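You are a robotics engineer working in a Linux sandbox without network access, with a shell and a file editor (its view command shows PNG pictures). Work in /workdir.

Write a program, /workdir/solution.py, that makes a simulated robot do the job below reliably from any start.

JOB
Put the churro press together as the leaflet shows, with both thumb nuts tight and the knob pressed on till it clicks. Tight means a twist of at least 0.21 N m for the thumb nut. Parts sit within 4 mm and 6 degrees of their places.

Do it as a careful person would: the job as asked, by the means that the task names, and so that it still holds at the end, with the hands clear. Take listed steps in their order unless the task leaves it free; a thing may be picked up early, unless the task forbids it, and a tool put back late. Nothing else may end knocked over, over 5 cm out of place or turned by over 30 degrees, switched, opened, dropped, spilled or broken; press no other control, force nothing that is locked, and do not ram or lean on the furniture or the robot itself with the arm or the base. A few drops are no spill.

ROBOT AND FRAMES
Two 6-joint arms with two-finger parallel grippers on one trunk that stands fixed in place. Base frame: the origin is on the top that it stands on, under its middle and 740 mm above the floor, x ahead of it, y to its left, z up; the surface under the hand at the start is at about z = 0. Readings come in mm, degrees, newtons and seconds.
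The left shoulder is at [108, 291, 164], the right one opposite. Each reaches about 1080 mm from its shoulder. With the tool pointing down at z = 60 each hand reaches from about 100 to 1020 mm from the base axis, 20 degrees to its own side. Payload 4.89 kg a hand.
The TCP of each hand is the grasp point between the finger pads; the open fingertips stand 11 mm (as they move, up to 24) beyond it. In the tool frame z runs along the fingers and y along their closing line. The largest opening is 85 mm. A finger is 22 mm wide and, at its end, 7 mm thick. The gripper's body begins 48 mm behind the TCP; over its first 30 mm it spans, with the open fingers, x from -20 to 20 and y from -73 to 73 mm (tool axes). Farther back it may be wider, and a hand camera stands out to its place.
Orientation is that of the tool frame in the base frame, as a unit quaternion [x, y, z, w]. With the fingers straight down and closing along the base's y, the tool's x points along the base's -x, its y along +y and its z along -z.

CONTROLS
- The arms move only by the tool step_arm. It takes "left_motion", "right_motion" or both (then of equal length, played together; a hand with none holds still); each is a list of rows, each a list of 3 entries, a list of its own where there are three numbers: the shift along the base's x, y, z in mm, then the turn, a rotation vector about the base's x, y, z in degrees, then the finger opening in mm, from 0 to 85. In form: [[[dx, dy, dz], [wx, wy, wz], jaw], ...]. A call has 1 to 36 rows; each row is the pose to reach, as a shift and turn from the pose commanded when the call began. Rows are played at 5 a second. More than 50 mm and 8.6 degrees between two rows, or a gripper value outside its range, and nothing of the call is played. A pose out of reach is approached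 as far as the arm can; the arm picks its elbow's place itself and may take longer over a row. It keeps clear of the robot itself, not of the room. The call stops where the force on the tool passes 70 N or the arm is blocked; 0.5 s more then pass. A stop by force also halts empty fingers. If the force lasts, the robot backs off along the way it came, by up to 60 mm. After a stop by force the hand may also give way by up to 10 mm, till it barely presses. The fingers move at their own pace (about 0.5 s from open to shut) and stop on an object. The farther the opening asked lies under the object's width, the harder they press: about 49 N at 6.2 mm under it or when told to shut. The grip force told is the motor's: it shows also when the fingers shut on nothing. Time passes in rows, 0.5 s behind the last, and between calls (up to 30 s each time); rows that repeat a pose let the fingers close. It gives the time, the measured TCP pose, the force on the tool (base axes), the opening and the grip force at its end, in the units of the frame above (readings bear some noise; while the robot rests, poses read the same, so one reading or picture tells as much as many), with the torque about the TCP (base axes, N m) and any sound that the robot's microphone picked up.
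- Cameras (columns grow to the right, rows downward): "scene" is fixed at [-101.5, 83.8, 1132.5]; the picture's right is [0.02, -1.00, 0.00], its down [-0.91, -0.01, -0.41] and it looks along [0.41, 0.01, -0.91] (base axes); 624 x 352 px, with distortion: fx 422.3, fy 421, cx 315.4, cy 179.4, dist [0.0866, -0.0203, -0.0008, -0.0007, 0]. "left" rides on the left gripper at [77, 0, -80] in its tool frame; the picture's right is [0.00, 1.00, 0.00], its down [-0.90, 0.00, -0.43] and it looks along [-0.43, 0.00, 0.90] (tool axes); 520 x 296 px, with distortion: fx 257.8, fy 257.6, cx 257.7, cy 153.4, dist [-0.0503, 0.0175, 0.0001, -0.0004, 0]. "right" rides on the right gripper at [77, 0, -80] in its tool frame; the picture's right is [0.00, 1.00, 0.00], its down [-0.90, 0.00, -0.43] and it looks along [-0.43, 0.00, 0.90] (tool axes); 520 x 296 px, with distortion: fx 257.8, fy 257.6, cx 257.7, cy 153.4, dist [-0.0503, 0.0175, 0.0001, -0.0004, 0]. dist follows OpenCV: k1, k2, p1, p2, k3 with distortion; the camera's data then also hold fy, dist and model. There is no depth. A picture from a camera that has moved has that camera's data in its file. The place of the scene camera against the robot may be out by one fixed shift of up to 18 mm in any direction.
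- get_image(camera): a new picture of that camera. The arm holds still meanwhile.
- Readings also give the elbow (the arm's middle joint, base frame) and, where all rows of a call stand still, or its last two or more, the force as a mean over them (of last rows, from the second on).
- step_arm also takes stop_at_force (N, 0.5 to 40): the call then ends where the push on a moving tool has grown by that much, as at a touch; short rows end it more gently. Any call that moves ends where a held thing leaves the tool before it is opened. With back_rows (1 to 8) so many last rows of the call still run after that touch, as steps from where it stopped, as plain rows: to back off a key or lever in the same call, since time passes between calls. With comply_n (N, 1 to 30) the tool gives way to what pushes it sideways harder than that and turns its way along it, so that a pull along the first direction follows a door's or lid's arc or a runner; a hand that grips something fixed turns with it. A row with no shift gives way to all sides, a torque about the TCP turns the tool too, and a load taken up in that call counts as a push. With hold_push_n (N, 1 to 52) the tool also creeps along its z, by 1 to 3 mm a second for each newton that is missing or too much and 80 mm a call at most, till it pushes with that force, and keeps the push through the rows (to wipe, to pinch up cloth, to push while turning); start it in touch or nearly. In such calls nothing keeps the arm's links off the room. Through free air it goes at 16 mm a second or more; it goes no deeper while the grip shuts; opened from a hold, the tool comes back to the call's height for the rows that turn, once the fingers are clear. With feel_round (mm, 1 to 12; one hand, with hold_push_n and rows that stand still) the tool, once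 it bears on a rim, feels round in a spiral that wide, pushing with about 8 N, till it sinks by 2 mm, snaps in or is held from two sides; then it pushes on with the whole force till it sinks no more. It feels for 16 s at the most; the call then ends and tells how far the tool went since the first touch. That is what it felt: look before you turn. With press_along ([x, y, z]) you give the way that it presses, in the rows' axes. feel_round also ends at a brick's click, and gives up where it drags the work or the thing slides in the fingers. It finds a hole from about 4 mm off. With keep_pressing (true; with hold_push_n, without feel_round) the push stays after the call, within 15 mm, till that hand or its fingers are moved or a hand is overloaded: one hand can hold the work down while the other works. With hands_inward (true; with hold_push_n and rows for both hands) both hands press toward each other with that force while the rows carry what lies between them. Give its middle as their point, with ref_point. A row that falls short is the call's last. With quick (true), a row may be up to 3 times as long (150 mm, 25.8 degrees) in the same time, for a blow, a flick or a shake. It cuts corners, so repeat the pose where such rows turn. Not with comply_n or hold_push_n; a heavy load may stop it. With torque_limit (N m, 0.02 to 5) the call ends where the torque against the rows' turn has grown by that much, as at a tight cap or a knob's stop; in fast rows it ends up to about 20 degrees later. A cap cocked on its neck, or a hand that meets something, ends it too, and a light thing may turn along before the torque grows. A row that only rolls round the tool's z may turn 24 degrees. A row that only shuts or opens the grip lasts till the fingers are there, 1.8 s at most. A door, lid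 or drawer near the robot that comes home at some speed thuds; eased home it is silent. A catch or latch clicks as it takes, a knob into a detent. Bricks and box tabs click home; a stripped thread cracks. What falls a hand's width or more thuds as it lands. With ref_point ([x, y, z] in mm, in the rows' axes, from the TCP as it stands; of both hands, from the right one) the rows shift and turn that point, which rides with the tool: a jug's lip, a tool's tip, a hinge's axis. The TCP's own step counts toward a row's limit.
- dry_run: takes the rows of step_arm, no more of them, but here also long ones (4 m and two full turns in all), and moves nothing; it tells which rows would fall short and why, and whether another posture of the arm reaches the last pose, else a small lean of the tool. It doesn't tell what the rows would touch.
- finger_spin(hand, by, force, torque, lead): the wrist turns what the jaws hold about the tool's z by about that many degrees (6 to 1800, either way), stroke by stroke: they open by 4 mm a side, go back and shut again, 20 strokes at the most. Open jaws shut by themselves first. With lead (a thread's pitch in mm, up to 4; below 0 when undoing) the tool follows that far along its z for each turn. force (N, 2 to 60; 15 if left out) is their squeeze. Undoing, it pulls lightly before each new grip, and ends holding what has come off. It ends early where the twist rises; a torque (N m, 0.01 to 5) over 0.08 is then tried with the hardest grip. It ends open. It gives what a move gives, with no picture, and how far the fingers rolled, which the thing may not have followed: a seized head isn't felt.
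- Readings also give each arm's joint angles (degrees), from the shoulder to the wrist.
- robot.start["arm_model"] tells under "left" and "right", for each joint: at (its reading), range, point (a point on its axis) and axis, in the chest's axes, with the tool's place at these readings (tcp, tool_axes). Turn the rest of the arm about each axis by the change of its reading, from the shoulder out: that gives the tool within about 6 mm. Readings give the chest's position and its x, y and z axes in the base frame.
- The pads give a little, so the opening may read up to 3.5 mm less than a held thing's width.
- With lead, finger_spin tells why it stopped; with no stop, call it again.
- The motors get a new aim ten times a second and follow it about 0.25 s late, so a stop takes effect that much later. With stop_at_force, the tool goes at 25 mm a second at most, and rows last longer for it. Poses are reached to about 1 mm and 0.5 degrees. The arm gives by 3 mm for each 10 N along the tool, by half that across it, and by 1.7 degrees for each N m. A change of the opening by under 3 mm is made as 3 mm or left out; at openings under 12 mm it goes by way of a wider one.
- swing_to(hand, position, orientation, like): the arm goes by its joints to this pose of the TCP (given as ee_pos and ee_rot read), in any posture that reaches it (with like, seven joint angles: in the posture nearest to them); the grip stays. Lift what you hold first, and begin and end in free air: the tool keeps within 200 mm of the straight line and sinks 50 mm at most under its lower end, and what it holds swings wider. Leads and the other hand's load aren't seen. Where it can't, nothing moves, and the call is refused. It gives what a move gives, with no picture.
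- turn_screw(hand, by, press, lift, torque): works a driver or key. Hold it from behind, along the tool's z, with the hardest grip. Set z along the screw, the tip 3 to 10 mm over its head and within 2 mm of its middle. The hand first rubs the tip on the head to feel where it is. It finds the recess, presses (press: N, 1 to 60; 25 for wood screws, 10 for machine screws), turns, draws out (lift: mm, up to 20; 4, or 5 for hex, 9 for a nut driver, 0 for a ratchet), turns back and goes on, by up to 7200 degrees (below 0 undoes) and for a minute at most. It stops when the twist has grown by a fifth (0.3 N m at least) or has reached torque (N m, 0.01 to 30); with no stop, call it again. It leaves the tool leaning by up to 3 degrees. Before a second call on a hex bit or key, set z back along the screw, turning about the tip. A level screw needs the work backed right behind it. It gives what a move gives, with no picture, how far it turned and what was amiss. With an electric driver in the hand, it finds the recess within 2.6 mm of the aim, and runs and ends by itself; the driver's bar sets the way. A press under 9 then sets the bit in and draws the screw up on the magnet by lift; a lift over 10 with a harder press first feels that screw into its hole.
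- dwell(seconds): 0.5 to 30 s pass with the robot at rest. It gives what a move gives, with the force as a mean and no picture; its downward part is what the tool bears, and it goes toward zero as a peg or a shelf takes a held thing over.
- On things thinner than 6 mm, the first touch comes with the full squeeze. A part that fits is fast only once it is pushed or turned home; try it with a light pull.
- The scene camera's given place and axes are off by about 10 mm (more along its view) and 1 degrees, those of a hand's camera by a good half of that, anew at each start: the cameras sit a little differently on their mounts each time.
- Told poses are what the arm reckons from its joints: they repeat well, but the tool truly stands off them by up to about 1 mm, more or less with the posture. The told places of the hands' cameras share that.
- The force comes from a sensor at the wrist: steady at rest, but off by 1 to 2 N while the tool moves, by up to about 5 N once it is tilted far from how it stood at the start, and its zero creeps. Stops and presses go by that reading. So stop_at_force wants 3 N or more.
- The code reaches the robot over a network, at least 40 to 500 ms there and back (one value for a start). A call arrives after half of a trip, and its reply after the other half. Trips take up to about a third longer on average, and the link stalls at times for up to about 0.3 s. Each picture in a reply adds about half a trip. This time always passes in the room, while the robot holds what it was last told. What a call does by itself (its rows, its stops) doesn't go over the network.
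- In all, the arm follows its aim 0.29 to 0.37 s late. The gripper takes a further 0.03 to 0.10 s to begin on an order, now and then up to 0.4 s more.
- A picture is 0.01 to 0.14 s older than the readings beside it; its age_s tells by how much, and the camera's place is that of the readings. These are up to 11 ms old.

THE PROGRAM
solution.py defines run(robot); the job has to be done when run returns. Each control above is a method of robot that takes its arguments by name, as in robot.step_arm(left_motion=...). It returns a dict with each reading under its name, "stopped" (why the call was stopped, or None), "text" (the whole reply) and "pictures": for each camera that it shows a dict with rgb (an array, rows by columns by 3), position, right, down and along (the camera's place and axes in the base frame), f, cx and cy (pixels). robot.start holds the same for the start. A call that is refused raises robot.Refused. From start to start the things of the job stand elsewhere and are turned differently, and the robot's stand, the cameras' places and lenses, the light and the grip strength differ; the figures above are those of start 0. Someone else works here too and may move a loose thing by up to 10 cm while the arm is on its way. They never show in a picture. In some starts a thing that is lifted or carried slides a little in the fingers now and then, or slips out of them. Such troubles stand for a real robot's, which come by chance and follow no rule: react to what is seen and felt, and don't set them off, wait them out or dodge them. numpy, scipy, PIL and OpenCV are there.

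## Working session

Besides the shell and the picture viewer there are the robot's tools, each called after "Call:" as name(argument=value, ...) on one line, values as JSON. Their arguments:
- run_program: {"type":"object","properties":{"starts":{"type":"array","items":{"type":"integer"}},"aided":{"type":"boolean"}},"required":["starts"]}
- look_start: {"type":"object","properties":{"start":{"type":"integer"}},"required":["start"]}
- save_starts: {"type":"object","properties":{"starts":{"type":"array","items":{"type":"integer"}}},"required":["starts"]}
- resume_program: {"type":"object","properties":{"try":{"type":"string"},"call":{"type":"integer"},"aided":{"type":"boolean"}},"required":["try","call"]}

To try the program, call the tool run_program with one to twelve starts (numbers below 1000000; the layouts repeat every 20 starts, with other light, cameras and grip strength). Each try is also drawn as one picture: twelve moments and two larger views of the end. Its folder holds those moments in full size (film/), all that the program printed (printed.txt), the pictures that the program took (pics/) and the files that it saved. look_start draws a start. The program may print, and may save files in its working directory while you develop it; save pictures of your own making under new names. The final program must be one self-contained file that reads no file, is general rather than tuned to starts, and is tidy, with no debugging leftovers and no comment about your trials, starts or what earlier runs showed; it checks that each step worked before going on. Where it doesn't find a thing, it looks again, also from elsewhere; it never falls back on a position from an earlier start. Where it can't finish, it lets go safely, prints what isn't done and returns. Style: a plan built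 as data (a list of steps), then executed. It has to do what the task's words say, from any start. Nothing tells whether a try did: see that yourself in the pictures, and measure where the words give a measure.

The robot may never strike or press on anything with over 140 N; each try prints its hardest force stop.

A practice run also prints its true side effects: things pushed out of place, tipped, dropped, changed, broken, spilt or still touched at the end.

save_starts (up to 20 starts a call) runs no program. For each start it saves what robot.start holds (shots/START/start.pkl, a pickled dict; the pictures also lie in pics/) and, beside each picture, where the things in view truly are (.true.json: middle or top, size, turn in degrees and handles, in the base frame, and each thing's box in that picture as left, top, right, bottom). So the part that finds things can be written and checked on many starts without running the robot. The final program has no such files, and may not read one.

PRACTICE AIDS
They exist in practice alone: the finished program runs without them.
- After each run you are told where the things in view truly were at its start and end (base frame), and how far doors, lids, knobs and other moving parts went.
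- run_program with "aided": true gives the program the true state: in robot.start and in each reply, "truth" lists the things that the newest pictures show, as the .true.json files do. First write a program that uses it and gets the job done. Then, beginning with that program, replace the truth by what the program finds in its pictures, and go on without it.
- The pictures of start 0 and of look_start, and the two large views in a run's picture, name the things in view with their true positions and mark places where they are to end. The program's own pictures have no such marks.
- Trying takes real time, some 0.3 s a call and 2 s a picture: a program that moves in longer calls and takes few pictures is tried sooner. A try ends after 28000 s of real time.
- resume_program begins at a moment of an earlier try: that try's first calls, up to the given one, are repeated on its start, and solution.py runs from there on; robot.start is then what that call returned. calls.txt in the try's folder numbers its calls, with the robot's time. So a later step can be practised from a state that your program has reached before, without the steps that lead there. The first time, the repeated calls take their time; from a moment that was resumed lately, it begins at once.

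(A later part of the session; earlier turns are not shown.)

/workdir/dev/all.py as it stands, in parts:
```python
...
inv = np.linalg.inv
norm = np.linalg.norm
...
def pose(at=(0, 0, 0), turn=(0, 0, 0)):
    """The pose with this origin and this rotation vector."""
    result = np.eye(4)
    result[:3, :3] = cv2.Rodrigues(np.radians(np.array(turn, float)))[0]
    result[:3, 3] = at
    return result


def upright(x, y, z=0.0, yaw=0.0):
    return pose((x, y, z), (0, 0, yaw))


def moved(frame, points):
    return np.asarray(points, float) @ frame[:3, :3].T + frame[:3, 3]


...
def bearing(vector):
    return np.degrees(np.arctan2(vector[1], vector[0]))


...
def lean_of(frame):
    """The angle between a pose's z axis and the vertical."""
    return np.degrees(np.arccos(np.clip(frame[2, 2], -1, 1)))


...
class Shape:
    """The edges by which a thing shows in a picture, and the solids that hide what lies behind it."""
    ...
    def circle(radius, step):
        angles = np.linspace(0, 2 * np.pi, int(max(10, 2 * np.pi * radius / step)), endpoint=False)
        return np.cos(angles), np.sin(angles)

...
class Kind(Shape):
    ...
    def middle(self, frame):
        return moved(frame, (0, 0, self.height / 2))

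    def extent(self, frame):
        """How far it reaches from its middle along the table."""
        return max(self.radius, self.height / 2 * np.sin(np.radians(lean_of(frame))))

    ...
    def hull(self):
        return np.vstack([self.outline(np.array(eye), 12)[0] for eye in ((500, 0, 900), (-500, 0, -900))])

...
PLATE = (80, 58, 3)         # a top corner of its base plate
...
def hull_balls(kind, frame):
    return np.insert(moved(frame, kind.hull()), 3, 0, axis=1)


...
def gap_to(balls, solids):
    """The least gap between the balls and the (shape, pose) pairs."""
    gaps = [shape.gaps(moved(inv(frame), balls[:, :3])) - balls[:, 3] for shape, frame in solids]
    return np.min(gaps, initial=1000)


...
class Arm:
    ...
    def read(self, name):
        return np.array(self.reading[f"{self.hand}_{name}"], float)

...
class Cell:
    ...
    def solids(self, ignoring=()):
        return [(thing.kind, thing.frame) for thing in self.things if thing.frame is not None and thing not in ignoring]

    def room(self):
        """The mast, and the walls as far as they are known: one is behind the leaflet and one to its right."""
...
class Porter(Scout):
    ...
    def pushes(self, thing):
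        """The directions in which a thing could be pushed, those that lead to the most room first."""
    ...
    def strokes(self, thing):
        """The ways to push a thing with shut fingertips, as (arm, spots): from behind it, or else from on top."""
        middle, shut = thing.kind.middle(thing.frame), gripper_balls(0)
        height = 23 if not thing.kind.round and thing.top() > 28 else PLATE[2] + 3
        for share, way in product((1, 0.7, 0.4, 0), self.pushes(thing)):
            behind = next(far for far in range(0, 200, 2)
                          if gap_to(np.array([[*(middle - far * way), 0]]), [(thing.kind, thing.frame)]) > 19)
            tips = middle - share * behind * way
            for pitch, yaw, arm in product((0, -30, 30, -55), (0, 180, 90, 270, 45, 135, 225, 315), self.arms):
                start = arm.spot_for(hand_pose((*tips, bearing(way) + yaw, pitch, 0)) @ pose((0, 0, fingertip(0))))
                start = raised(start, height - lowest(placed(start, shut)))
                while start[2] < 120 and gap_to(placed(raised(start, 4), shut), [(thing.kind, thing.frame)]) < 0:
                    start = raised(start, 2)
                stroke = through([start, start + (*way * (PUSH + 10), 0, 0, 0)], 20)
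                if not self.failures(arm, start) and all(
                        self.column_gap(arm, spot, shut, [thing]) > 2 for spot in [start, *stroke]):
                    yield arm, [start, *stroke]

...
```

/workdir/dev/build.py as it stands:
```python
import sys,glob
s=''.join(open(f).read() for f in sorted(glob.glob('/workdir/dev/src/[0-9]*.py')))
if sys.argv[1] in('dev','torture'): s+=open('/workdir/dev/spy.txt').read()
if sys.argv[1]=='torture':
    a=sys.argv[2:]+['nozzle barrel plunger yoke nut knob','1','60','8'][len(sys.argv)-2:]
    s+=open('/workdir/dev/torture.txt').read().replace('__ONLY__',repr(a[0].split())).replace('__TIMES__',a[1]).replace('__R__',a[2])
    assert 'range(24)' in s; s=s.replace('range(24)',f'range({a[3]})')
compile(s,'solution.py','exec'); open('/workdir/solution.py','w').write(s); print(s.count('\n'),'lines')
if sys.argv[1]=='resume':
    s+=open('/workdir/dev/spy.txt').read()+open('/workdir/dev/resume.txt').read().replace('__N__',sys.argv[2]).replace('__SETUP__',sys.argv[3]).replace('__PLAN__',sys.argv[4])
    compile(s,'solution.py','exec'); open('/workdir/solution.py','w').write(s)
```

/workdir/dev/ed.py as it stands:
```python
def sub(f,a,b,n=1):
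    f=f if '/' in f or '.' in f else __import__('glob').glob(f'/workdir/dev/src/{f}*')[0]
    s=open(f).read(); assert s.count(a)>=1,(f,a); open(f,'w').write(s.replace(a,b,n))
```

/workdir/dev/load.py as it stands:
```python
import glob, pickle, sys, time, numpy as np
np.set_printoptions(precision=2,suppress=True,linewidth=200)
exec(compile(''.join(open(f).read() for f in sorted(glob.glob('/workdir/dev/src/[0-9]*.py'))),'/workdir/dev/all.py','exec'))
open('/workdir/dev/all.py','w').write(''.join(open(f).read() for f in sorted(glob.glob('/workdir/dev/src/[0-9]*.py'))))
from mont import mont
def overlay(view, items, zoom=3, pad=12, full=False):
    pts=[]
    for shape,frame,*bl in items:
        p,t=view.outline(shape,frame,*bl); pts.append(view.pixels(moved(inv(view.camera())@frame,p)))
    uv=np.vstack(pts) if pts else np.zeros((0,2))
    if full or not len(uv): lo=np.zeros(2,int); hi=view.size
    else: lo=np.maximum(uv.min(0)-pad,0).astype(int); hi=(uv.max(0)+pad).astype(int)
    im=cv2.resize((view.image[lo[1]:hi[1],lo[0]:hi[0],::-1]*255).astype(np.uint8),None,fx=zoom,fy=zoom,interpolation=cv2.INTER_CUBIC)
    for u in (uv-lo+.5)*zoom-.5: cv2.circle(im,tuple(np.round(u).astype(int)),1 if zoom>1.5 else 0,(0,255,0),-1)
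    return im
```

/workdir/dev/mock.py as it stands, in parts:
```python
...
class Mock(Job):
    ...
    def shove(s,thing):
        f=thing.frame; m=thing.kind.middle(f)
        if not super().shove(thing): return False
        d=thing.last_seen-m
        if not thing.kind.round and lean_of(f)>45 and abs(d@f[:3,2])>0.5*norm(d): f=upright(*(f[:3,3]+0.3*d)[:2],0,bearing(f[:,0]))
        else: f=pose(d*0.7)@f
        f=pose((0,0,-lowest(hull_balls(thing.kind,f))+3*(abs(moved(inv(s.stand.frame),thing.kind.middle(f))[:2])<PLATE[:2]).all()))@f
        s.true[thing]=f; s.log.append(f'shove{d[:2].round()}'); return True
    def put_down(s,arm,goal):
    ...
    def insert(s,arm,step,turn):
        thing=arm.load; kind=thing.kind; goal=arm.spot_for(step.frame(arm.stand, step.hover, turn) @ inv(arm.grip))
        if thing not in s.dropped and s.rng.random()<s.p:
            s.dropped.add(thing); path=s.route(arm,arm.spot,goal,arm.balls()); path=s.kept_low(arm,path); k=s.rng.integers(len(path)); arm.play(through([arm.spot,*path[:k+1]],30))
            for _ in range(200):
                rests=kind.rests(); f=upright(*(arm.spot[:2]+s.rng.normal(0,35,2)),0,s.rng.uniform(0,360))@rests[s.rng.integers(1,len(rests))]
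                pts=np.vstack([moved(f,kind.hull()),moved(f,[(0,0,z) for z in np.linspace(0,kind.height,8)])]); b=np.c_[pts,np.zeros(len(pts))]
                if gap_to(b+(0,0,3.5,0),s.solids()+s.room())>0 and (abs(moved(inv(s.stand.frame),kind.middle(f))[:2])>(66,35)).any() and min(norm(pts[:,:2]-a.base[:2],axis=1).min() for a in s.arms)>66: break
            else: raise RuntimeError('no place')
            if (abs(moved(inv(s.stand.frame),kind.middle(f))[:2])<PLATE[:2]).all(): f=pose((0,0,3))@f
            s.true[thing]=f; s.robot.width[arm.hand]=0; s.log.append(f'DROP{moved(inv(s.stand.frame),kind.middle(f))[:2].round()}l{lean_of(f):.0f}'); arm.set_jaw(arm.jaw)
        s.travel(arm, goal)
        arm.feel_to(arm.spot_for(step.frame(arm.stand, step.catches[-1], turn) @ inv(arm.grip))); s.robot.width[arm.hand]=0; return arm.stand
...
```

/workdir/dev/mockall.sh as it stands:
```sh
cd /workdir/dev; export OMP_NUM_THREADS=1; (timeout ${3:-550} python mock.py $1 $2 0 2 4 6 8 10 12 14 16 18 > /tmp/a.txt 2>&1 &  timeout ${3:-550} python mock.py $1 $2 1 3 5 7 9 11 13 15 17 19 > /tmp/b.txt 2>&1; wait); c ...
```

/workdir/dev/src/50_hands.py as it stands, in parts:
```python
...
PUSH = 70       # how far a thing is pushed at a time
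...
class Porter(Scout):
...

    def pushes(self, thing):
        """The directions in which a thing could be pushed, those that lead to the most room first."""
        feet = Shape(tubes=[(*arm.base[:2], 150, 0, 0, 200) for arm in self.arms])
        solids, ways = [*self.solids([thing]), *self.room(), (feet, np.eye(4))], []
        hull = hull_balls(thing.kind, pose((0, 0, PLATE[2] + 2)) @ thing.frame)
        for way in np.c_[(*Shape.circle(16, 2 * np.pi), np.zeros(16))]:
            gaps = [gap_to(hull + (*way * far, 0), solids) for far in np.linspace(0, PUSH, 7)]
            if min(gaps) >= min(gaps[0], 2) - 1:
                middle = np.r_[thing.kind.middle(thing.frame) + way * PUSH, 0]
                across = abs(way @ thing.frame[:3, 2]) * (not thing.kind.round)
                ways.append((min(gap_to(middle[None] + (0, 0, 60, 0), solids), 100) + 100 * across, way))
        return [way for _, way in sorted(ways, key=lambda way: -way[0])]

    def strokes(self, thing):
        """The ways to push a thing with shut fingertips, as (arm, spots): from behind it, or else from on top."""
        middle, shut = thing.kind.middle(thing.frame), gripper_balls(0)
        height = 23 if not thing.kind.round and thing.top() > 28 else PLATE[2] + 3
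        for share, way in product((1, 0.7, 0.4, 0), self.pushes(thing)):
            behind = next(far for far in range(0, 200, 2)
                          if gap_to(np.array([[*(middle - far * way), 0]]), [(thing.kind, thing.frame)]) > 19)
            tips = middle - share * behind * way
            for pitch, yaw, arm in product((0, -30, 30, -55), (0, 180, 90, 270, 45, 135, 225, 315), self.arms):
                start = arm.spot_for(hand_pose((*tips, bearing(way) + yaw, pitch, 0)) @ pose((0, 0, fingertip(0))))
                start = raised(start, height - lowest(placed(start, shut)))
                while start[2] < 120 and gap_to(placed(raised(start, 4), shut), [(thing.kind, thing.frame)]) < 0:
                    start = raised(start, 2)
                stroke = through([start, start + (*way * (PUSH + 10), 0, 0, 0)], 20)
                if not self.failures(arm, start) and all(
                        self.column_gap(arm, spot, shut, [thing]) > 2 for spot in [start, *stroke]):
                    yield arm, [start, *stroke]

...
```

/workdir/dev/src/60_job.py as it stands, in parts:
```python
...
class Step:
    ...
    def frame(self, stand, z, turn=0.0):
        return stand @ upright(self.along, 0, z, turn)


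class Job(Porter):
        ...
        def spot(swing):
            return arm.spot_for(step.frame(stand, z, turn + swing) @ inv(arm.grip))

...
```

```bash
cd /workdir/dev; sed -n 34,46p mock.py; cat s6.py | head -30; bash mockall.sh 0 0 | cut -c1-150
```

```text
        point=moved(s.stand.frame,(0,0,90)); d=310 if s.parts[2].fixed else 265
        v=list(s.look_from(arm,[s.aimed(arm,point,d,*l) for l in ((-100, 0), (-20, -20), (30, 10), (110, -10), (0, 0))])); s.log.append(f'cal{arm.hand[0]}{len(v)}'); arm.stand=s.stand.frame
    def search(s,thing):
        n=len(list(next(s.lookouts(thing.last_seen)))); solids=s.solids(); thing.frame=s.true[thing]
        s.log.append(f'seek{n}+{len(s.close_views(thing.kind.middle(thing.frame),205+thing.kind.height/2,solids))}')
    def sight(s,arm,thing,doubt): s.robot.width[arm.hand]=thing.kind.width; s.pics+=1
    def check_grip(s,arm): s.pics+=1
    def grasp(s,thing,e):
        s.log.append(f'{thing.kind.name[-4:]}:{e.arm.hand[0]}'+(f'/{e.slant}' if e.slant else '')+('P' if e.parking else '')); super().grasp(thing,e)
    def let_go(s,arm):
        s.true[arm.load]=arm.measured()@arm.grip; s.robot.width[arm.hand]=0; super().let_go(arm)
    def shove(s,thing):
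        f=thing.frame; m=thing.kind.middle(f)
exec(open('s5.py').read().split("R,P=m.route")[0])
a=m.arms[0]
for turn in range(0,360,45):
    e=Errand(a,turn,0,wide_jaw(NUT)); g=e.grasp(nut)
    links=a.links(g)
    print(turn,g.round(),m.column_gap(a,g,gripper_balls(e.jaw),[nut]), None if links is None else [round(gap_to(l,m.solids([nut]))) for l in links], None if links is None else [round(gap_to(l,m.room())) for l in links])
for t in m.things: print(getattr(t.kind,'name',''),t.frame[:3,3])
 1 0 0 ok 14s c154 r1351 p59 views10 calr5 zzle:rP rrel:r nger:r yoke:r/-25 ->[ 179. -149.]l0 yoke:r call5  nut:lP  nut:rP knob:r
 1 2 0 ok 12s c136 r1228 p55 views10 call5 zzle:l rrel:lP nger:l calr5 yoke:r  nut:r  nut:lP knob:rP
 1 4 0 ok 18s c134 r1226 p55 views10 call5 zzle:l rrel:l nger:l yoke:lP calr5  nut:r  nut:r knob:r
 1 6 0 ok 21s c146 r1224 p54 views10 nger:l/-15 ->[345. 300.]l0 calr5 zzle:rP rrel:r nger:r yoke:r  nut:r  nut:r knob:r
 1 8 0 ok 9s c133 r1142 p55 views10 call5 zzle:l rrel:l nger:l yoke:lP  nut:lP  nut:l calr5 knob:r
 1 10 0 ok 11s c134 r1229 p55 views10 call5 zzle:lP rrel:l nger:l calr5 yoke:r  nut:lP  nut:rP knob:r
 1 12 0 ok 10s c133 r1155 p55 views10 call5 zzle:l rrel:l nger:l yoke:l  nut:l calr5  nut:r knob:r
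 1 14 0 ok 9s c127 r1106 p50 views10 call5 zzle:l rrel:l nger:l yoke:l  nut:lP  nut:l knob:lP
 1 16 0 ok 10s c130 r1189 p55 views10 calr5 zzle:rP rrel:r nger:r call5 yoke:l  nut:rP  nut:lP knob:l
 1 18 0 ok 11s c135 r1182 p55 views10 call5 zzle:l rrel:l nger:l yoke:lP calr5  nut:r  nut:lP knob:rP
 1 1 0 ok 27s c151 r1383 p59 views10 calr5 zzle:r nger:l/-25P ->[122. 112.]l0 call5 rrel:l nger:rP yoke:r  nut:lP  nut:rP knob:lP
 1 3 0 ok 13s c152 r1348 p59 views10 calr5 zzle:r rrel:r nger:rP yoke:r/-15 ->[ 161. -110.]l0 yoke:r call5  nut:l  nut:rP knob:lP
 1 5 0 ok 18s c150 r1303 p59 views10 nger:r/25P ->[399. 261.]l0 call5 zzle:l rrel:l nger:l yoke:lP  nut:lP calr5  nut:r knob:lP
 1 7 0 ok 9s c127 r1079 p50 views10 calr5 zzle:rP rrel:r nger:rP yoke:r  nut:r  nut:r knob:r
 1 9 0 ok 9s c133 r1123 p55 views10 call5 zzle:l rrel:l nger:l yoke:l  nut:lP calr5  nut:r knob:r
 1 11 0 ok 8s c128 r1062 p50 views10 call5 zzle:l rrel:l nger:l yoke:l  nut:lP  nut:l knob:l
 1 13 0 ok 10s c146 r1196 p54 views10 call5 zzle:l rrel:l nger:r/15P ->[339. 300.]l0 nger:lP yoke:l  nut:lP  nut:l knob:l
 1 15 0 ok 10s c135 r1178 p55 views10 calr5 zzle:r rrel:rP nger:r yoke:r  nut:r  nut:r call5 knob:lP
 1 17 0 ok 10s c134 r1164 p55 views10 call5 zzle:l rrel:l nger:l yoke:lP  nut:l calr5  nut:r knob:r
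 1 19 0 ok 10s c132 r1151 p55 views10 call5 zzle:l rrel:l nger:l calr5 yoke:r  nut:r  nut:r knob:lP
```

```bash
cd /workdir/dev; cat > ed1.py <<'EOF'
from ed import sub
sub('mock.py', "else: f=pose(d*0.7)@f", "else: f=pose(d*1.4)@f")
s=open('mock.py').read()
a=s.index("            for _ in range(200):"); b=s.index("            else: raise RuntimeError('no place')")
s=s[:a]+'''            def ok(f):
                pts=np.vstack([moved(f,kind.hull()),moved(f,[(0,0,z) for z in np.linspace(0,kind.height,8)])]); b=np.c_[pts,np.zeros(len(pts))]
                return gap_to(b+(0,0,3.5,0),s.solids()+s.room())>0 and (abs(moved(inv(s.stand.frame),kind.middle(f))[:2])>(66,35)).any() and min(norm(pts[:,:2]-a.base[:2],axis=1).min() for a in s.arms)>66
            for _ in range(200):
                rests=kind.rests(False); f=upright(*(arm.spot[:2]+s.rng.normal(0,35,2)),0,s.rng.uniform(0,360))@rests[s.rng.integers(1,len(rests))]
                if ok(f):
                    if kind.round and s.rng.random()<0.4:
                        d=f[:3,1]*s.rng.choice((-4,4))
                        for _ in range(int(abs(s.rng.normal(0,40)))):
                            if not ok(pose(d)@f): break
                            f=pose(d)@f
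                    break
'''+s[b:]
open('mock.py','w').write(s)
EOF
python ed1.py; python build.py dev; nohup bash mockall.sh 1 0.4 3000 600 > /tmp/mock1.txt 2>&1 &
```

```text
1895 lines
```

Call:
run_program(starts=[31,32,33,34,35,36,37,38,39,25], aided=true)

```text
start 31: the program ran to its end; ended at 1230 s after 513 calls; force stops 0; side effects: none; picture: runs/031_start31/film.png
truly, at the start (base frame, mm): star nozzle middle [360.0, 418.0, 12.0], turned -106.0 degrees; press barrel middle [117.0, 83.0, 50.0], turned -60.0 degrees; yoke bar middle [411.0, 141.0, 6.0], turned 93.0 degrees; thumb nut middle [210.0, -126.0, 8.0], turned -158.0 degrees; thumb nut middle [353.0, -28.0, 8.0], turned -138.0 degrees; plunger knob middle [102.0, -7.0, 17.0], turned -78.0 degrees; leaflet middle [567.0, 191.0, 133.0], turned -93.0 degrees
truly, at the end (base frame, mm): press barrel middle [260.0, 150.0, 129.0], turned -55.0 degrees; plunger middle [260.0, 149.0, 162.0], turned 4.0 degrees; yoke bar middle [260.0, 150.0, 185.0], turned 90.0 degrees; thumb nut middle [260.0, 98.0, 199.0], turned 170.0 degrees; thumb nut middle [260.0, 202.0, 199.0], turned -87.0 degrees; plunger knob middle [260.0, 149.0, 247.0], turned -168.0 degrees
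Setback: the yoke slipped out of the fingers
Setback: the yoke slipped out of the fingers
 done 7

start 32: the program ran to its end; ended at 979 s after 451 calls; force stops 0; side effects: none; picture: runs/031_start32/film.png
truly, at the start (base frame, mm): star nozzle middle [391.0, 417.0, 12.0], turned 95.0 degrees; press barrel middle [484.0, 107.0, 50.0], turned -154.0 degrees; plunger middle [423.0, 310.0, 83.0], turned 29.0 degrees; yoke bar middle [219.0, 26.0, 6.0], turned -82.0 degrees; thumb nut middle [449.0, -135.0, 8.0], turned 21.0 degrees; thumb nut middle [263.0, -155.0, 8.0], turned 59.0 degrees; plunger knob middle [387.0, -102.0, 17.0], turned -104.0 degrees; leaflet middle [670.0, 17.0, 133.0], turned -92.0 degrees; wooden ring middle [280.0, 220.0, 10.0], turned -90.0 degrees
truly, at the end (base frame, mm): press barrel middle [360.0, 49.0, 129.0], turned -179.0 degrees; plunger middle [360.0, 49.0, 162.0], turned -17.0 degrees; yoke bar middle [359.0, 49.0, 185.0], turned -90.0 degrees; thumb nut middle [360.0, 102.0, 199.0], turned 95.0 degrees; thumb nut middle [360.0, -2.0, 199.0], turned 119.0 degrees; plunger knob middle [360.0, 49.0, 247.0], turned -104.0 degrees; wooden ring middle [280.0, 220.0, 10.0], turned -90.0 degrees
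Setback: the yoke slipped out of the fingers
 done 7

start 33: the program ran to its end; ended at 1396 s after 560 calls; force stops 0; side effects: none; picture: runs/031_start33/film.png
truly, at the start (base frame, mm): star nozzle middle [312.0, 232.0, 12.0], turned -72.0 degrees; press barrel middle [329.0, -7.0, 50.0], turned -62.0 degrees; plunger middle [192.0, 417.0, 83.0], turned 125.0 degrees; yoke bar middle [124.0, 56.0, 6.0], turned -130.0 degrees; thumb nut middle [183.0, -182.0, 8.0], turned 162.0 degrees; thumb nut middle [411.0, 152.0, 8.0], turned -179.0 degrees; plunger knob middle [245.0, -113.0, 17.0], turned 42.0 degrees; leaflet middle [555.0, 177.0, 133.0], turned -90.0 degrees
truly, at the end (base frame, mm): press barrel middle [260.0, 100.0, 129.0], turned -42.0 degrees; plunger middle [261.0, 100.0, 162.0], turned 21.0 degrees; yoke bar middle [260.0, 100.0, 185.0], turned -90.0 degrees; thumb nut middle [260.0, 48.0, 199.0], turned 132.0 degrees; thumb nut middle [260.0, 152.0, 199.0], turned 96.0 degrees; plunger knob middle [261.0, 100.0, 247.0], turned 20.0 degrees; wooden ring middle [180.0, 270.0, 10.0], turned -90.0 degrees
Setback: the nozzle is not where it was
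Setback: the knob has tipped in the fingers
Setback: the knob is not where it was
 done 7

start 34: the program ran to its end; ended at 966 s after 398 calls; force stops 0; side effects: none; picture: runs/031_start34/film.png
truly, at the start (base frame, mm): star nozzle middle [479.0, 180.0, 12.0], turned 93.0 degrees; press barrel middle [392.0, 230.0, 50.0], turned -15.0 degrees; plunger middle [362.0, 318.0, 83.0], turned 89.0 degrees; yoke bar middle [453.0, -87.0, 6.0], turned 120.0 degrees; thumb nut middle [243.0, 70.0, 8.0], turned -139.0 degrees; leaflet middle [663.0, 171.0, 133.0], turned -86.0 degrees
truly, at the end (base frame, mm): press barrel middle [360.0, 99.0, 129.0], turned -175.0 degrees; plunger middle [360.0, 99.0, 162.0], turned 44.0 degrees; yoke bar middle [360.0, 99.0, 185.0], turned 90.0 degrees; thumb nut middle [360.0, 48.0, 199.0], turned 150.0 degrees; thumb nut middle [360.0, 152.0, 199.0], turned 167.0 degrees; plunger knob middle [360.0, 99.0, 247.0], turned 102.0 degrees; wooden ring middle [280.0, 270.0, 10.0], turned -90.0 degrees
 done 7

start 35: the program ran to its end; ended at 973 s after 425 calls; force stops 0; side effects: none; picture: runs/031_start35/film.png
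truly, at the start (base frame, mm): star nozzle middle [374.0, -159.0, 12.0], turned -22.0 degrees; press barrel middle [334.0, 351.0, 50.0], turned -87.0 degrees; plunger middle [396.0, 128.0, 83.0], turned 45.0 degrees; yoke bar middle [121.0, 2.0, 6.0], turned -83.0 degrees; thumb nut middle [365.0, -295.0, 8.0], turned -3.0 degrees; thumb nut middle [156.0, -142.0, 8.0], turned 100.0 degrees; plunger knob middle [287.0, -422.0, 17.0], turned -109.0 degrees; leaflet middle [628.0, -47.0, 133.0], turned -88.0 degrees
truly, at the end (base frame, mm): press barrel middle [361.0, 1.0, 129.0], turned -92.0 degrees; plunger middle [361.0, 1.0, 162.0], turned 57.0 degrees; yoke bar middle [360.0, 0.0, 185.0], turned -90.0 degrees; thumb nut middle [360.0, -52.0, 199.0], turned 87.0 degrees; thumb nut middle [360.0, 52.0, 199.0], turned 135.0 degrees; plunger knob middle [361.0, 1.0, 247.0], turned -93.0 degrees; wooden ring middle [280.0, 170.0, 10.0], turned -90.0 degrees
 done 7

start 36: the program ran to its end; ended at 1015 s after 409 calls; force stops 0; side effects: none; picture: runs/031_start36/film.png
truly, at the start (base frame, mm): star nozzle middle [207.0, 237.0, 12.0], turned -65.0 degrees; press barrel middle [137.0, -116.0, 50.0], turned -91.0 degrees; plunger middle [317.0, -275.0, 83.0], turned -31.0 degrees; yoke bar middle [47.0, 166.0, 6.0], turned 31.0 degrees; thumb nut middle [272.0, -16.0, 8.0], turned -105.0 degrees; thumb nut middle [293.0, 122.0, 8.0], turned -65.0 degrees; plunger knob middle [325.0, 306.0, 17.0], turned -147.0 degrees
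truly, at the end (base frame, mm): press barrel middle [141.0, 51.0, 129.0], turned -81.0 degrees; plunger middle [141.0, 51.0, 162.0], turned 17.0 degrees; yoke bar middle [140.0, 49.0, 185.0], turned 90.0 degrees; thumb nut middle [140.0, 102.0, 199.0], turned -68.0 degrees; thumb nut middle [140.0, -2.0, 199.0], turned -137.0 degrees; plunger knob middle [141.0, 50.0, 247.0], turned 168.0 degrees; leaflet middle [-174.0, 74.0, 133.0], turned 90.0 degrees
 done 7

start 37: the program ran to its end; ended at 946 s after 437 calls; force stops 0; side effects: none; picture: runs/031_start37/film.png
truly, at the start (base frame, mm): star nozzle middle [239.0, 149.0, 14.0], turned -7.0 degrees; press barrel middle [230.0, -111.0, 50.0], turned 33.0 degrees; plunger middle [429.0, 63.0, 83.0], turned 96.0 degrees; yoke bar middle [227.0, -237.0, 6.0], turned 27.0 degrees; thumb nut middle [389.0, -218.0, 8.0], turned 35.0 degrees; thumb nut middle [418.0, -58.0, 8.0], turned -170.0 degrees; plunger knob middle [458.0, -351.0, 17.0], turned -29.0 degrees; leaflet middle [584.0, -54.0, 133.0], turned -91.0 degrees
truly, at the end (base frame, mm): star nozzle middle [310.0, 0.0, 68.0], turned -82.0 degrees; press barrel middle [310.0, 0.0, 129.0], turned 53.0 degrees; plunger middle [310.0, 0.0, 162.0], turned 81.0 degrees; yoke bar middle [310.0, 0.0, 185.0], turned 90.0 degrees; thumb nut middle [310.0, -52.0, 199.0], turned -12.0 degrees; thumb nut middle [310.0, 52.0, 199.0], turned -134.0 degrees; plunger knob middle [310.0, 0.0, 247.0], turned 31.0 degrees; wooden ring middle [192.0, 136.0, 10.0], turned -61.0 degrees
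Setback: the nozzle has tipped in the fingers
 done 7

start 38: the program ran to its end; ended at 911 s after 422 calls; force stops 0; side effects: none; picture: runs/031_start38/film.png
truly, at the start (base frame, mm): star nozzle middle [399.0, 154.0, 12.0], turned -117.0 degrees; press barrel middle [196.0, 106.0, 50.0], turned -24.0 degrees; yoke bar middle [193.0, -308.0, 6.0], turned 6.0 degrees; thumb nut middle [363.0, -70.0, 8.0], turned 34.0 degrees; thumb nut middle [102.0, -130.0, 8.0], turned -121.0 degrees; plunger knob middle [229.0, -189.0, 17.0], turned 35.0 degrees; leaflet middle [580.0, -60.0, 133.0], turned -98.0 degrees
truly, at the end (base frame, mm): press barrel middle [310.0, 50.0, 129.0], turned -34.0 degrees; plunger middle [310.0, 50.0, 162.0], turned -111.0 degrees; yoke bar middle [310.0, 50.0, 185.0], turned -90.0 degrees; thumb nut middle [310.0, -2.0, 199.0], turned 47.0 degrees; thumb nut middle [310.0, 102.0, 199.0], turned -146.0 degrees; plunger knob middle [310.0, 50.0, 247.0], turned 51.0 degrees; wooden ring middle [230.0, 220.0, 10.0], turned -90.0 degrees
 done 7

start 39: the program ran to its end; ended at 972 s after 409 calls; force stops 0; side effects: none; picture: runs/031_start39/film.png
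truly, at the start (base frame, mm): star nozzle middle [374.0, 115.0, 12.0], turned 51.0 degrees; press barrel middle [87.0, 115.0, 50.0], turned 2.0 degrees; plunger middle [303.0, 339.0, 83.0], turned -150.0 degrees; yoke bar middle [388.0, -35.0, 6.0], turned 75.0 degrees; thumb nut middle [320.0, -214.0, 8.0], turned -111.0 degrees; thumb nut middle [173.0, -167.0, 8.0], turned 88.0 degrees; plunger knob middle [163.0, -242.0, 17.0], turned -55.0 degrees; leaflet middle [549.0, -40.0, 133.0], turned -90.0 degrees
truly, at the end (base frame, mm): press barrel middle [260.0, -1.0, 129.0], turned 7.0 degrees; plunger middle [260.0, 0.0, 162.0], turned 149.0 degrees; yoke bar middle [260.0, 0.0, 185.0], turned 90.0 degrees; thumb nut middle [260.0, 52.0, 199.0], turned -44.0 degrees; thumb nut middle [260.0, -52.0, 199.0], turned 146.0 degrees; plunger knob middle [260.0, 0.0, 247.0], turned -25.0 degrees; wooden ring middle [180.0, 170.0, 10.0], turned -90.0 degrees
 done 7

start 25: the program ran to its end; ended at 969 s after 455 calls; force stops 0; side effects: none; picture: runs/031_start25/film.png
truly, at the start (base frame, mm): star nozzle middle [351.0, 528.0, 12.0], turned -1.0 degrees; press barrel middle [167.0, 170.0, 50.0], turned 152.0 degrees; plunger middle [166.0, 322.0, 83.0], turned -5.0 degrees; yoke bar middle [162.0, -97.0, 6.0], turned -70.0 degrees; thumb nut middle [202.0, -210.0, 8.0], turned 32.0 degrees; thumb nut middle [438.0, -10.0, 8.0], turned -60.0 degrees; plunger knob middle [197.0, 82.0, 17.0], turned 13.0 degrees; leaflet middle [643.0, 100.0, 133.0], turned -95.0 degrees; wooden ring middle [280.0, 270.0, 10.0], turned -90.0 degrees
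truly, at the end (base frame, mm): star nozzle middle [360.0, 99.0, 68.0], turned -86.0 degrees; press barrel middle [361.0, 99.0, 129.0], turned 126.0 degrees; plunger middle [361.0, 100.0, 162.0], turned -65.0 degrees; yoke bar middle [360.0, 100.0, 185.0], turned -90.0 degrees; thumb nut middle [360.0, 48.0, 199.0], turned 0.0 degrees; thumb nut middle [360.0, 152.0, 199.0], turned -84.0 degrees; plunger knob middle [361.0, 100.0, 247.0], turned -3.0 degrees; wooden ring middle [280.0, 270.0, 10.0], turned -90.0 degrees
Setback: the nozzle is not where it was
 done 7
```

```bash
cat /tmp/mock1.txt | grep -v "^ *[0-9]* *[0-9]* 1 ok" | cut -c1-520; grep -c " ok " /tmp/mock1.txt
```

```text
 1 8 1 FAIL neither hand can get at the plunger 24s c70 r692 p35 views10 call5 zzle:l rrel:l nger:l DROP[ 33. -35.]l96 seek3+3
 1 12 1 FAIL neither hand can get at the plunger 25s c164 r1845 p77 views10 call5 zzle:l DROP[114. -29.]l180 seek3+3 zzle:l/135 ->[468. 212.]l90 seek3+3 zzle:l/65 ->[472. 211.]l45 seek3+3 zzle:l/25 ->[480. 210.]l0 zzle:l rrel:l nger:l DROP[-20. -37.]l96 press3 seek3+3 shove[-40.   0.] seek3+2
 1 16 1 FAIL neither hand can get at the barrel 22s c114 r1233 p55 views10 calr5 zzle:rP DROP[ 65. -80.]l180 seek2+3 zzle:r/135 ->[391.  46.]l90 seek3+3 zzle:r/-65 ->[380.  50.]l0 zzle:r rrel:r DROP[41. 38.]l90 press3 seek2+3
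 1 1 1 FAIL neither hand can get at the plunger 36s c145 r1677 p62 views10 calr5 zzle:r nger:l/-25P ->[122. 112.]l0 call5 rrel:l DROP[238.  10.]l90 seek2+3 rrel:l/45 ->[201.  -8.]l0 rrel:rP nger:rP DROP[23. 48.]l96 seek3+3 shove[ 15. -37.] seek3+2
 1 11 1 FAIL neither hand can get at the nozzle 20s c43 r507 p25 views10 call5 zzle:l DROP[ 62. -36.]l45 seek3+3
 1 17 1 FAIL neither hand can get at the plunger 28s c153 r1620 p68 views10 call5 zzle:l rrel:l DROP[-86.  34.]l90 seek3+3 shove[ 15. -37.] seek3+3 rrel:l/-95 ->[ 170. -167.]l90 seek3+3 rrel:l/-65 ->[ 150. -121.]l0 rrel:l nger:l DROP[ 57. -38.]l96 seek3+3 shove[-28. -28.] seek3+0
14
```

```bash
cd /workdir/dev; cat > ed1.py <<'EOF'
from ed import sub
sub('50', '''        for share, way in product((1, 0.7, 0.4, 0), self.pushes(thing)):
            behind = next(far for far in range(0, 200, 2)
                          if gap_to(np.array([[*(middle - far * way), 0]]), [(thing.kind, thing.frame)]) > 19)
            tips = middle - share * behind * way
''', '''        end = thing.frame[:3, 2 if thing.kind.round else 0] * (thing.kind.extent(thing.frame) - 12)
        points = [middle, middle - end, middle + end] if norm(end) > 30 else [middle]
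        for share, point, way in product((1, 0.7, 0.4, 0, -0.25), points, self.pushes(thing)):
            behind = next(far for far in range(0, 200, 2)
                          if gap_to(np.array([[*(point - far * way), 0]]), [(thing.kind, thing.frame)]) > 19)
            tips = point - share * behind * way
''')
sub('mock.py', "s.log.append(f'shove{d[:2].round()}')", "s.log.append(f'shove{d[:2].round()}={moved(inv(s.stand.frame),thing.kind.middle(f))[:2].round()}')")
sub('mock.py', "l{lean_of(f):.0f}'); arm.set_jaw", "l{lean_of(f):.0f}y{bearing(f[:,2])-bearing(s.stand.frame[:,0]):.0f}'); arm.set_jaw")
EOF
python ed1.py; export OMP_NUM_THREADS=1; (timeout 560 python mock.py 1 0.4 8 12 16 > /tmp/a.txt & timeout 560 python mock.py 1 0.4 1 11 17 > /tmp/b.txt; wait); cat /tmp/a.txt /tmp/b.txt | grep -v "slipped out" | sed 's/views10.*\(DROP[^D]*\)$/\1/' | cut -c1-400
```

```text
8 1 ok 27s c302 r3217 p122 DROP[-33. -64.]l180y-50 press3 seek3+3 knob:l/145 ->[ 375. -165.]l99 seek3+3 knob:l/-55P ->[ 260. -189.]l0 knob:rP
12 1 ok 38s c362 r4223 p153 DROP[-20. -37.]l96y85 press3 seek3+3 shove[-40.   0.]=[-20.  19.] seek3+2 shove[28. 28.]=[ 20. -21.] seek3+2 shove[ 28. -28.]=[-20. -60.] seek3+3 shove[-40.   0.]=[-20.  -4.] seek3+0 shove[28. 28.]=[ 20. -44.] seek3+3 shove[ 28. -28.]=[-19. -83.] seek3+3 shove[ 15. -37.]=[ -71. -105.] seek3+3 nger:r/85P ->[ 317. -274.]l96 seek3+3 nger:r/45 ->[ 319. -270.]l0 nger:lP yoke
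16 1 FAIL neither hand can get at the barrel 22s c114 r1233 p55 DROP[41. 38.]l90y-201 press3 seek2+3
1 1 ok 52s c390 r4286 p151 DROP[-84. -81.]l180y0 seek3+3  nut:r/135P ->[481. -17.]l90 seek3+3  nut:r/45 ->[481.  -9.]l0  nut:r knob:lP
11 1 ok 34s c345 r4021 p134 DROP[ -4. -65.]l90y-228 seek3+3 shove[15. 37.]=[ 11. -74.] seek3+3 yoke:l/-25P ->[ 460. -170.]l0 calr5 yoke:r  nut:lP  nut:rP knob:r
17 1 ok 47s c442 r4837 p182 DROP[ -34. -164.]l180y-182 seek3+3  nut:r/-175 ->[ 390. -200.]l180 seek3+3  nut:r/135 ->[ 392. -193.]l90 seek3+3  nut:l/-45P ->[ 390. -200.]l0  nut:rP knob:r
```

```bash
cd /workdir/dev; cat > ed1.py <<'EOF'
from ed import sub
s=open('src/50_hands.py').read()
a=s.index("    def pushes("); b=s.index("    def strokes(")
s=s[:a]+'''    def pushes(self, thing):
        """The directions in which a push would give a thing more room or topple a yoke, the best first."""
        def room(shift):
            return min(gap_to(np.array([[*(thing.kind.middle(thing.frame) + shift)[:2], 70, 0]]), solids), 100)

        feet = Shape(tubes=[(*arm.base[:2], 200, 0, 0, 200) for arm in self.arms])
        solids, ways = [*self.solids([thing]), *self.room(), (feet, np.eye(4))], []
        hull = hull_balls(thing.kind, pose((0, 0, PLATE[2] + 2)) @ thing.frame)
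        for way in np.c_[(*Shape.circle(16, 2 * np.pi), np.zeros(16))]:
            gaps = [gap_to(hull + (*way * far, 0), solids) for far in np.linspace(0, PUSH, 7)]
            gain = room(way * PUSH) - room(0) + 100 * abs(way @ thing.frame[:3, 2]) * (not thing.kind.round)
            if min(gaps) >= min(gaps[0], 2) - 1 and (gain > 15 or room(0) > 80):
                ways.append((gain, way))
        return [way for _, way in sorted(ways, key=lambda way: -way[0])]

'''+s[b:]
open('src/50_hands.py','w').write(s)
EOF
python ed1.py; python build.py torture "nozzle barrel plunger yoke nut knob" 1 60 12; nohup sh -c 'for s in 1 2 3; do bash mockall.sh $s 0.4 3000 900; done' > /tmp/mock1.txt 2>&1 &
```

```text
1946 lines
```

Call:
run_program(starts=[40,41,42,43,44,45], aided=true)

```text
start 40: the program ran to its end; ended at 963 s after 396 calls; force stops 0; side effects: none; picture: runs/032_start40/film.png
truly, at the start (base frame, mm): star nozzle middle [288.0, 293.0, 12.0], turned 153.0 degrees; press barrel middle [308.0, -115.0, 50.0], turned 32.0 degrees; plunger middle [304.0, 215.0, 83.0], turned -88.0 degrees; yoke bar middle [15.0, -195.0, 6.0], turned -138.0 degrees; thumb nut middle [251.0, -255.0, 8.0], turned 95.0 degrees; thumb nut middle [377.0, 12.0, 8.0], turned -134.0 degrees; plunger knob middle [104.0, -47.0, 17.0], turned 132.0 degrees; leaflet middle [546.0, 27.0, 133.0], turned -92.0 degrees
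truly, at the end (base frame, mm): star nozzle middle [260.0, 58.0, 78.0], turned -179.0 degrees; press barrel middle [308.0, -115.0, 50.0], turned 32.0 degrees; plunger middle [304.0, 215.0, 83.0], turned -88.0 degrees; yoke bar middle [15.0, -195.0, 6.0], turned -138.0 degrees; thumb nut middle [377.0, 12.0, 8.0], turned -134.0 degrees; plunger knob middle [104.0, -47.0, 17.0], turned 132.0 degrees
Setback: DROP nozzle off 0 z 224 -> [([7.0, 2.0, 80.0], 40)]
Setback: the nozzle does not lie flat in the cup
Setback: the nozzle does not lie flat in the cup
Setback: the nozzle does not lie flat in the cup
Setback: the nozzle does not lie flat in the cup
Setback: the nozzle does not lie flat in the cup
Setback: the nozzle does not lie flat in the cup
Setback: the nozzle does not lie flat in the cup
Setback: the nozzle does not lie flat in the cup
Setback: the nozzle does not lie flat in the cup
Setback: the nozzle does not lie flat in the cup
Stopping: too many attempts failed. Not done: nozzle into the cup, cone down; barrel onto the nozzle; plunger into the barrel; yoke over the rod and the studs; first thumb nut tight; second thumb nut tight; knob pressed onto the rod
 done 0

start 41: the program ran to its end; ended at 1310 s after 349 calls; force stops 0; side effects: churro barrel was dropped, not set down; picture: runs/032_start41/film.png
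truly, at the start (base frame, mm): star nozzle middle [359.0, 283.0, 12.0], turned -67.0 degrees; press barrel middle [409.0, 440.0, 50.0], turned 29.0 degrees; plunger middle [118.0, 278.0, 83.0], turned -24.0 degrees; yoke bar middle [484.0, 130.0, 6.0], turned -121.0 degrees; thumb nut middle [252.0, 197.0, 8.0], turned -141.0 degrees; thumb nut middle [412.0, -120.0, 8.0], turned -131.0 degrees; plunger knob middle [210.0, -195.0, 17.0], turned 8.0 degrees; wooden ring middle [280.0, 320.0, 10.0], turned -90.0 degrees; leaflet middle [659.0, 141.0, 133.0], turned -86.0 degrees
truly, at the end (base frame, mm): star nozzle middle [360.0, 150.0, 67.0], turned -117.0 degrees; press barrel middle [322.0, 764.0, 26.0], turned 102.0 degrees; plunger middle [160.0, 109.0, 83.0], turned 3.0 degrees; yoke bar middle [484.0, 130.0, 6.0], turned -121.0 degrees; thumb nut middle [252.0, 197.0, 8.0], turned -141.0 degrees; thumb nut middle [412.0, -120.0, 8.0], turned -131.0 degrees; plunger knob middle [210.0, -195.0, 17.0], turned 8.0 degrees
Setback: the nozzle is not where it was
Setback: DROP nozzle off 1 z 135 -> [([-0.0, -1.0, 67.0], 0)]
Setback: DROP barrel off 49 z 307 -> [([332.0, -24.0, 25.0], 90)]
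Stopping: too many attempts failed. Not done: barrel onto the nozzle; plunger into the barrel; yoke over the rod and the studs; first thumb nut tight; second thumb nut tight; knob pressed onto the rod
 done 1

start 42: the program ran to its end; ended at 648 s after 254 calls; force stops 0; side effects: churro die was dropped, not set down; churro barrel was dropped, not set down; picture: runs/032_start42/film.png
truly, at the start (base frame, mm): star nozzle middle [415.0, 188.0, 12.0], turned -24.0 degrees; press barrel middle [357.0, -154.0, 50.0], turned 103.0 degrees; plunger middle [458.0, 287.0, 83.0], turned -166.0 degrees; yoke bar middle [493.0, -193.0, 6.0], turned 22.0 degrees; thumb nut middle [221.0, -136.0, 8.0], turned -76.0 degrees; thumb nut middle [230.0, -215.0, 8.0], turned 111.0 degrees; plunger knob middle [354.0, -445.0, 17.0], turned -144.0 degrees; leaflet middle [630.0, 91.0, 133.0], turned -86.0 degrees; wooden ring middle [280.0, 170.0, 10.0], turned -90.0 degrees
truly, at the end (base frame, mm): star nozzle middle [360.0, 0.0, 68.0], turned -105.0 degrees; press barrel middle [361.0, 1.0, 129.0], turned -90.0 degrees; plunger middle [156.0, -8.0, 83.0], turned -94.0 degrees; yoke bar middle [493.0, -193.0, 6.0], turned 22.0 degrees; thumb nut middle [221.0, -136.0, 8.0], turned -76.0 degrees; thumb nut middle [230.0, -215.0, 8.0], turned 111.0 degrees; plunger knob middle [354.0, -445.0, 17.0], turned -144.0 degrees
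Setback: DROP nozzle off 0 z 258 -> [([-32.0, 155.0, 14.0], 45)]
Setback: DROP barrel off 0 z 307 -> [([-73.0, 277.0, 25.0], 90)]
Setback: DROP plunger off 15 z 360 -> [([17.0, -5.0, 262.0], 11)]
Setback: the left hand touched something on its way down
Setback: the left hand touched something on its way down
Setback: the left hand touched something on its way down
Setback: the left hand touched something on its way down
Setback: the left hand touched something on its way down
Setback: the left hand touched something on its way down
Setback: the left hand touched something on its way down
Setback: the left hand touched something on its way down
Setback: the left hand touched something on its way down
Setback: the left hand touched something on its way down
Setback: the left hand touched something on its way down
Stopping: too many attempts failed. Not done: plunger into the barrel; yoke over the rod and the studs; first thumb nut tight; second thumb nut tight; knob pressed onto the rod
 done 2

start 43: the program ran to its end; ended at 1323 s after 393 calls; force stops 0; side effects: churro barrel was dropped, not set down; churro plunger was dropped, not set down; picture: runs/032_start43/film.png
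truly, at the start (base frame, mm): star nozzle middle [252.0, -84.0, 12.0], turned 25.0 degrees; press barrel middle [490.0, -182.0, 50.0], turned -97.0 degrees; plunger middle [293.0, 187.0, 83.0], turned -92.0 degrees; yoke bar middle [261.0, -552.0, 6.0], turned 101.0 degrees; thumb nut middle [452.0, -34.0, 8.0], turned 100.0 degrees; thumb nut middle [445.0, -363.0, 8.0], turned -93.0 degrees; plunger knob middle [213.0, -264.0, 17.0], turned 24.0 degrees; leaflet middle [668.0, -124.0, 133.0], turned -89.0 degrees
truly, at the end (base frame, mm): press barrel middle [360.0, -151.0, 129.0], turned 74.0 degrees; plunger middle [151.0, -154.0, 14.0], turned -79.0 degrees; yoke bar middle [261.0, -552.0, 6.0], turned 101.0 degrees; thumb nut middle [452.0, -34.0, 8.0], turned 100.0 degrees; thumb nut middle [445.0, -363.0, 8.0], turned -93.0 degrees; plunger knob middle [213.0, -264.0, 17.0], turned 24.0 degrees; wooden ring middle [280.0, 20.0, 10.0], turned -90.0 degrees; leaflet middle [668.0, -124.0, 133.0], turned -89.0 degrees
CRASH
Setback: DROP nozzle off 19 z 208 -> [([14.0, 139.0, 11.0], 180)]
Setback: the barrel is not where it was
Setback: DROP barrel off 31 z 282 -> [([-169.0, -108.0, 25.0], 90)]
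Setback: DROP plunger off 49 z 360 -> [([-4.0, 210.0, 13.0], 96)]
Setback: the left arm has no clear way
 done 2

start 44: the program ran to its end; ended at 3174 s after 1096 calls; force stops 0; side effects: churro barrel was dropped, not set down; churro plunger was dropped, not set down; churro nut was dropped, not set down; picture: runs/032_start44/film.png
truly, at the start (base frame, mm): star nozzle middle [243.0, 123.0, 12.0], turned -93.0 degrees; press barrel middle [426.0, 467.0, 50.0], turned 60.0 degrees; plunger middle [515.0, 181.0, 83.0], turned -139.0 degrees; yoke bar middle [187.0, -311.0, 6.0], turned -161.0 degrees; thumb nut middle [254.0, -105.0, 8.0], turned -11.0 degrees; thumb nut middle [459.0, -112.0, 8.0], turned -125.0 degrees; plunger knob middle [390.0, -200.0, 17.0], turned -119.0 degrees; wooden ring middle [280.0, 220.0, 10.0], turned -90.0 degrees; leaflet middle [664.0, 0.0, 133.0], turned -92.0 degrees
truly, at the end (base frame, mm): press barrel middle [360.0, 51.0, 129.0], turned -135.0 degrees; plunger middle [361.0, 50.0, 162.0], turned -4.0 degrees; yoke bar middle [360.0, 50.0, 185.0], turned 90.0 degrees; thumb nut middle [360.0, -2.0, 199.0], turned 48.0 degrees; thumb nut middle [360.0, 102.0, 199.0], turned -176.0 degrees; plunger knob middle [361.0, 50.0, 247.0], turned -77.0 degrees
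Setback: DROP nozzle off 1 z 150 -> [([-1.0, 0.0, 68.0], 0)]
Setback: DROP barrel off 46 z 307 -> [([84.0, -151.0, 26.0], 90)]
Setback: the barrel is not where it was
Setback: DROP plunger off 17 z 360 -> [([234.0, -81.0, 14.0], 96)]
Setback: the yoke has tipped in the fingers
Setback: the yoke is not where it was
Setback: DROP thumb nut off 53 z 293 -> [([-53.0, -0.0, 199.0], 0)]
Setback: the thumb nut is not where it was
Setback: the fingers missed the thumb nut
 done 7

start 45: the program ran to its end; ended at 994 s after 337 calls; force stops 0; side effects: churro die was dropped, not set down; churro barrel was dropped, not set down; picture: runs/032_start45/film.png
truly, at the start (base frame, mm): star nozzle middle [351.0, 528.0, 12.0], turned -1.0 degrees; press barrel middle [167.0, 170.0, 50.0], turned 152.0 degrees; plunger middle [166.0, 322.0, 83.0], turned -5.0 degrees; yoke bar middle [162.0, -97.0, 6.0], turned -70.0 degrees; thumb nut middle [438.0, -10.0, 8.0], turned -60.0 degrees; plunger knob middle [197.0, 82.0, 17.0], turned 13.0 degrees; leaflet middle [643.0, 100.0, 133.0], turned -95.0 degrees
truly, at the end (base frame, mm): star nozzle middle [360.0, 101.0, 68.0], turned 125.0 degrees; press barrel middle [360.0, 100.0, 129.0], turned 68.0 degrees; plunger middle [320.0, -139.0, 83.0], turned 53.0 degrees; yoke bar middle [162.0, -97.0, 6.0], turned -70.0 degrees; thumb nut middle [202.0, -210.0, 8.0], turned 32.0 degrees; thumb nut middle [438.0, -10.0, 8.0], turned -60.0 degrees; plunger knob middle [206.0, 45.0, 17.0], turned 1.0 degrees
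Setback: DROP nozzle off 48 z 258 -> [([147.0, -179.0, 15.0], 45)]
Setback: DROP barrel off 52 z 282 -> [([140.0, 171.0, 26.0], 90)]
Setback: DROP plunger off 1 z 360 -> [([10.0, -6.0, 262.0], 8)]
Setback: the left hand touched something on its way down
Setback: the left hand touched something on its way down
Setback: the left hand touched something on its way down
Setback: the left hand touched something on its way down
Setback: the left hand touched something on its way down
Setback: the left hand touched something on its way down
Setback: the left hand touched something on its way down
Setback: the left hand touched something on its way down
Setback: the left hand touched something on its way down
Setback: the left hand touched something on its way down
Setback: the left hand touched something on its way down
Stopping: too many attempts failed. Not done: plunger into the barrel; yoke over the rod and the studs; first thumb nut tight; second thumb nut tight; knob pressed onto the rod
 done 2
```

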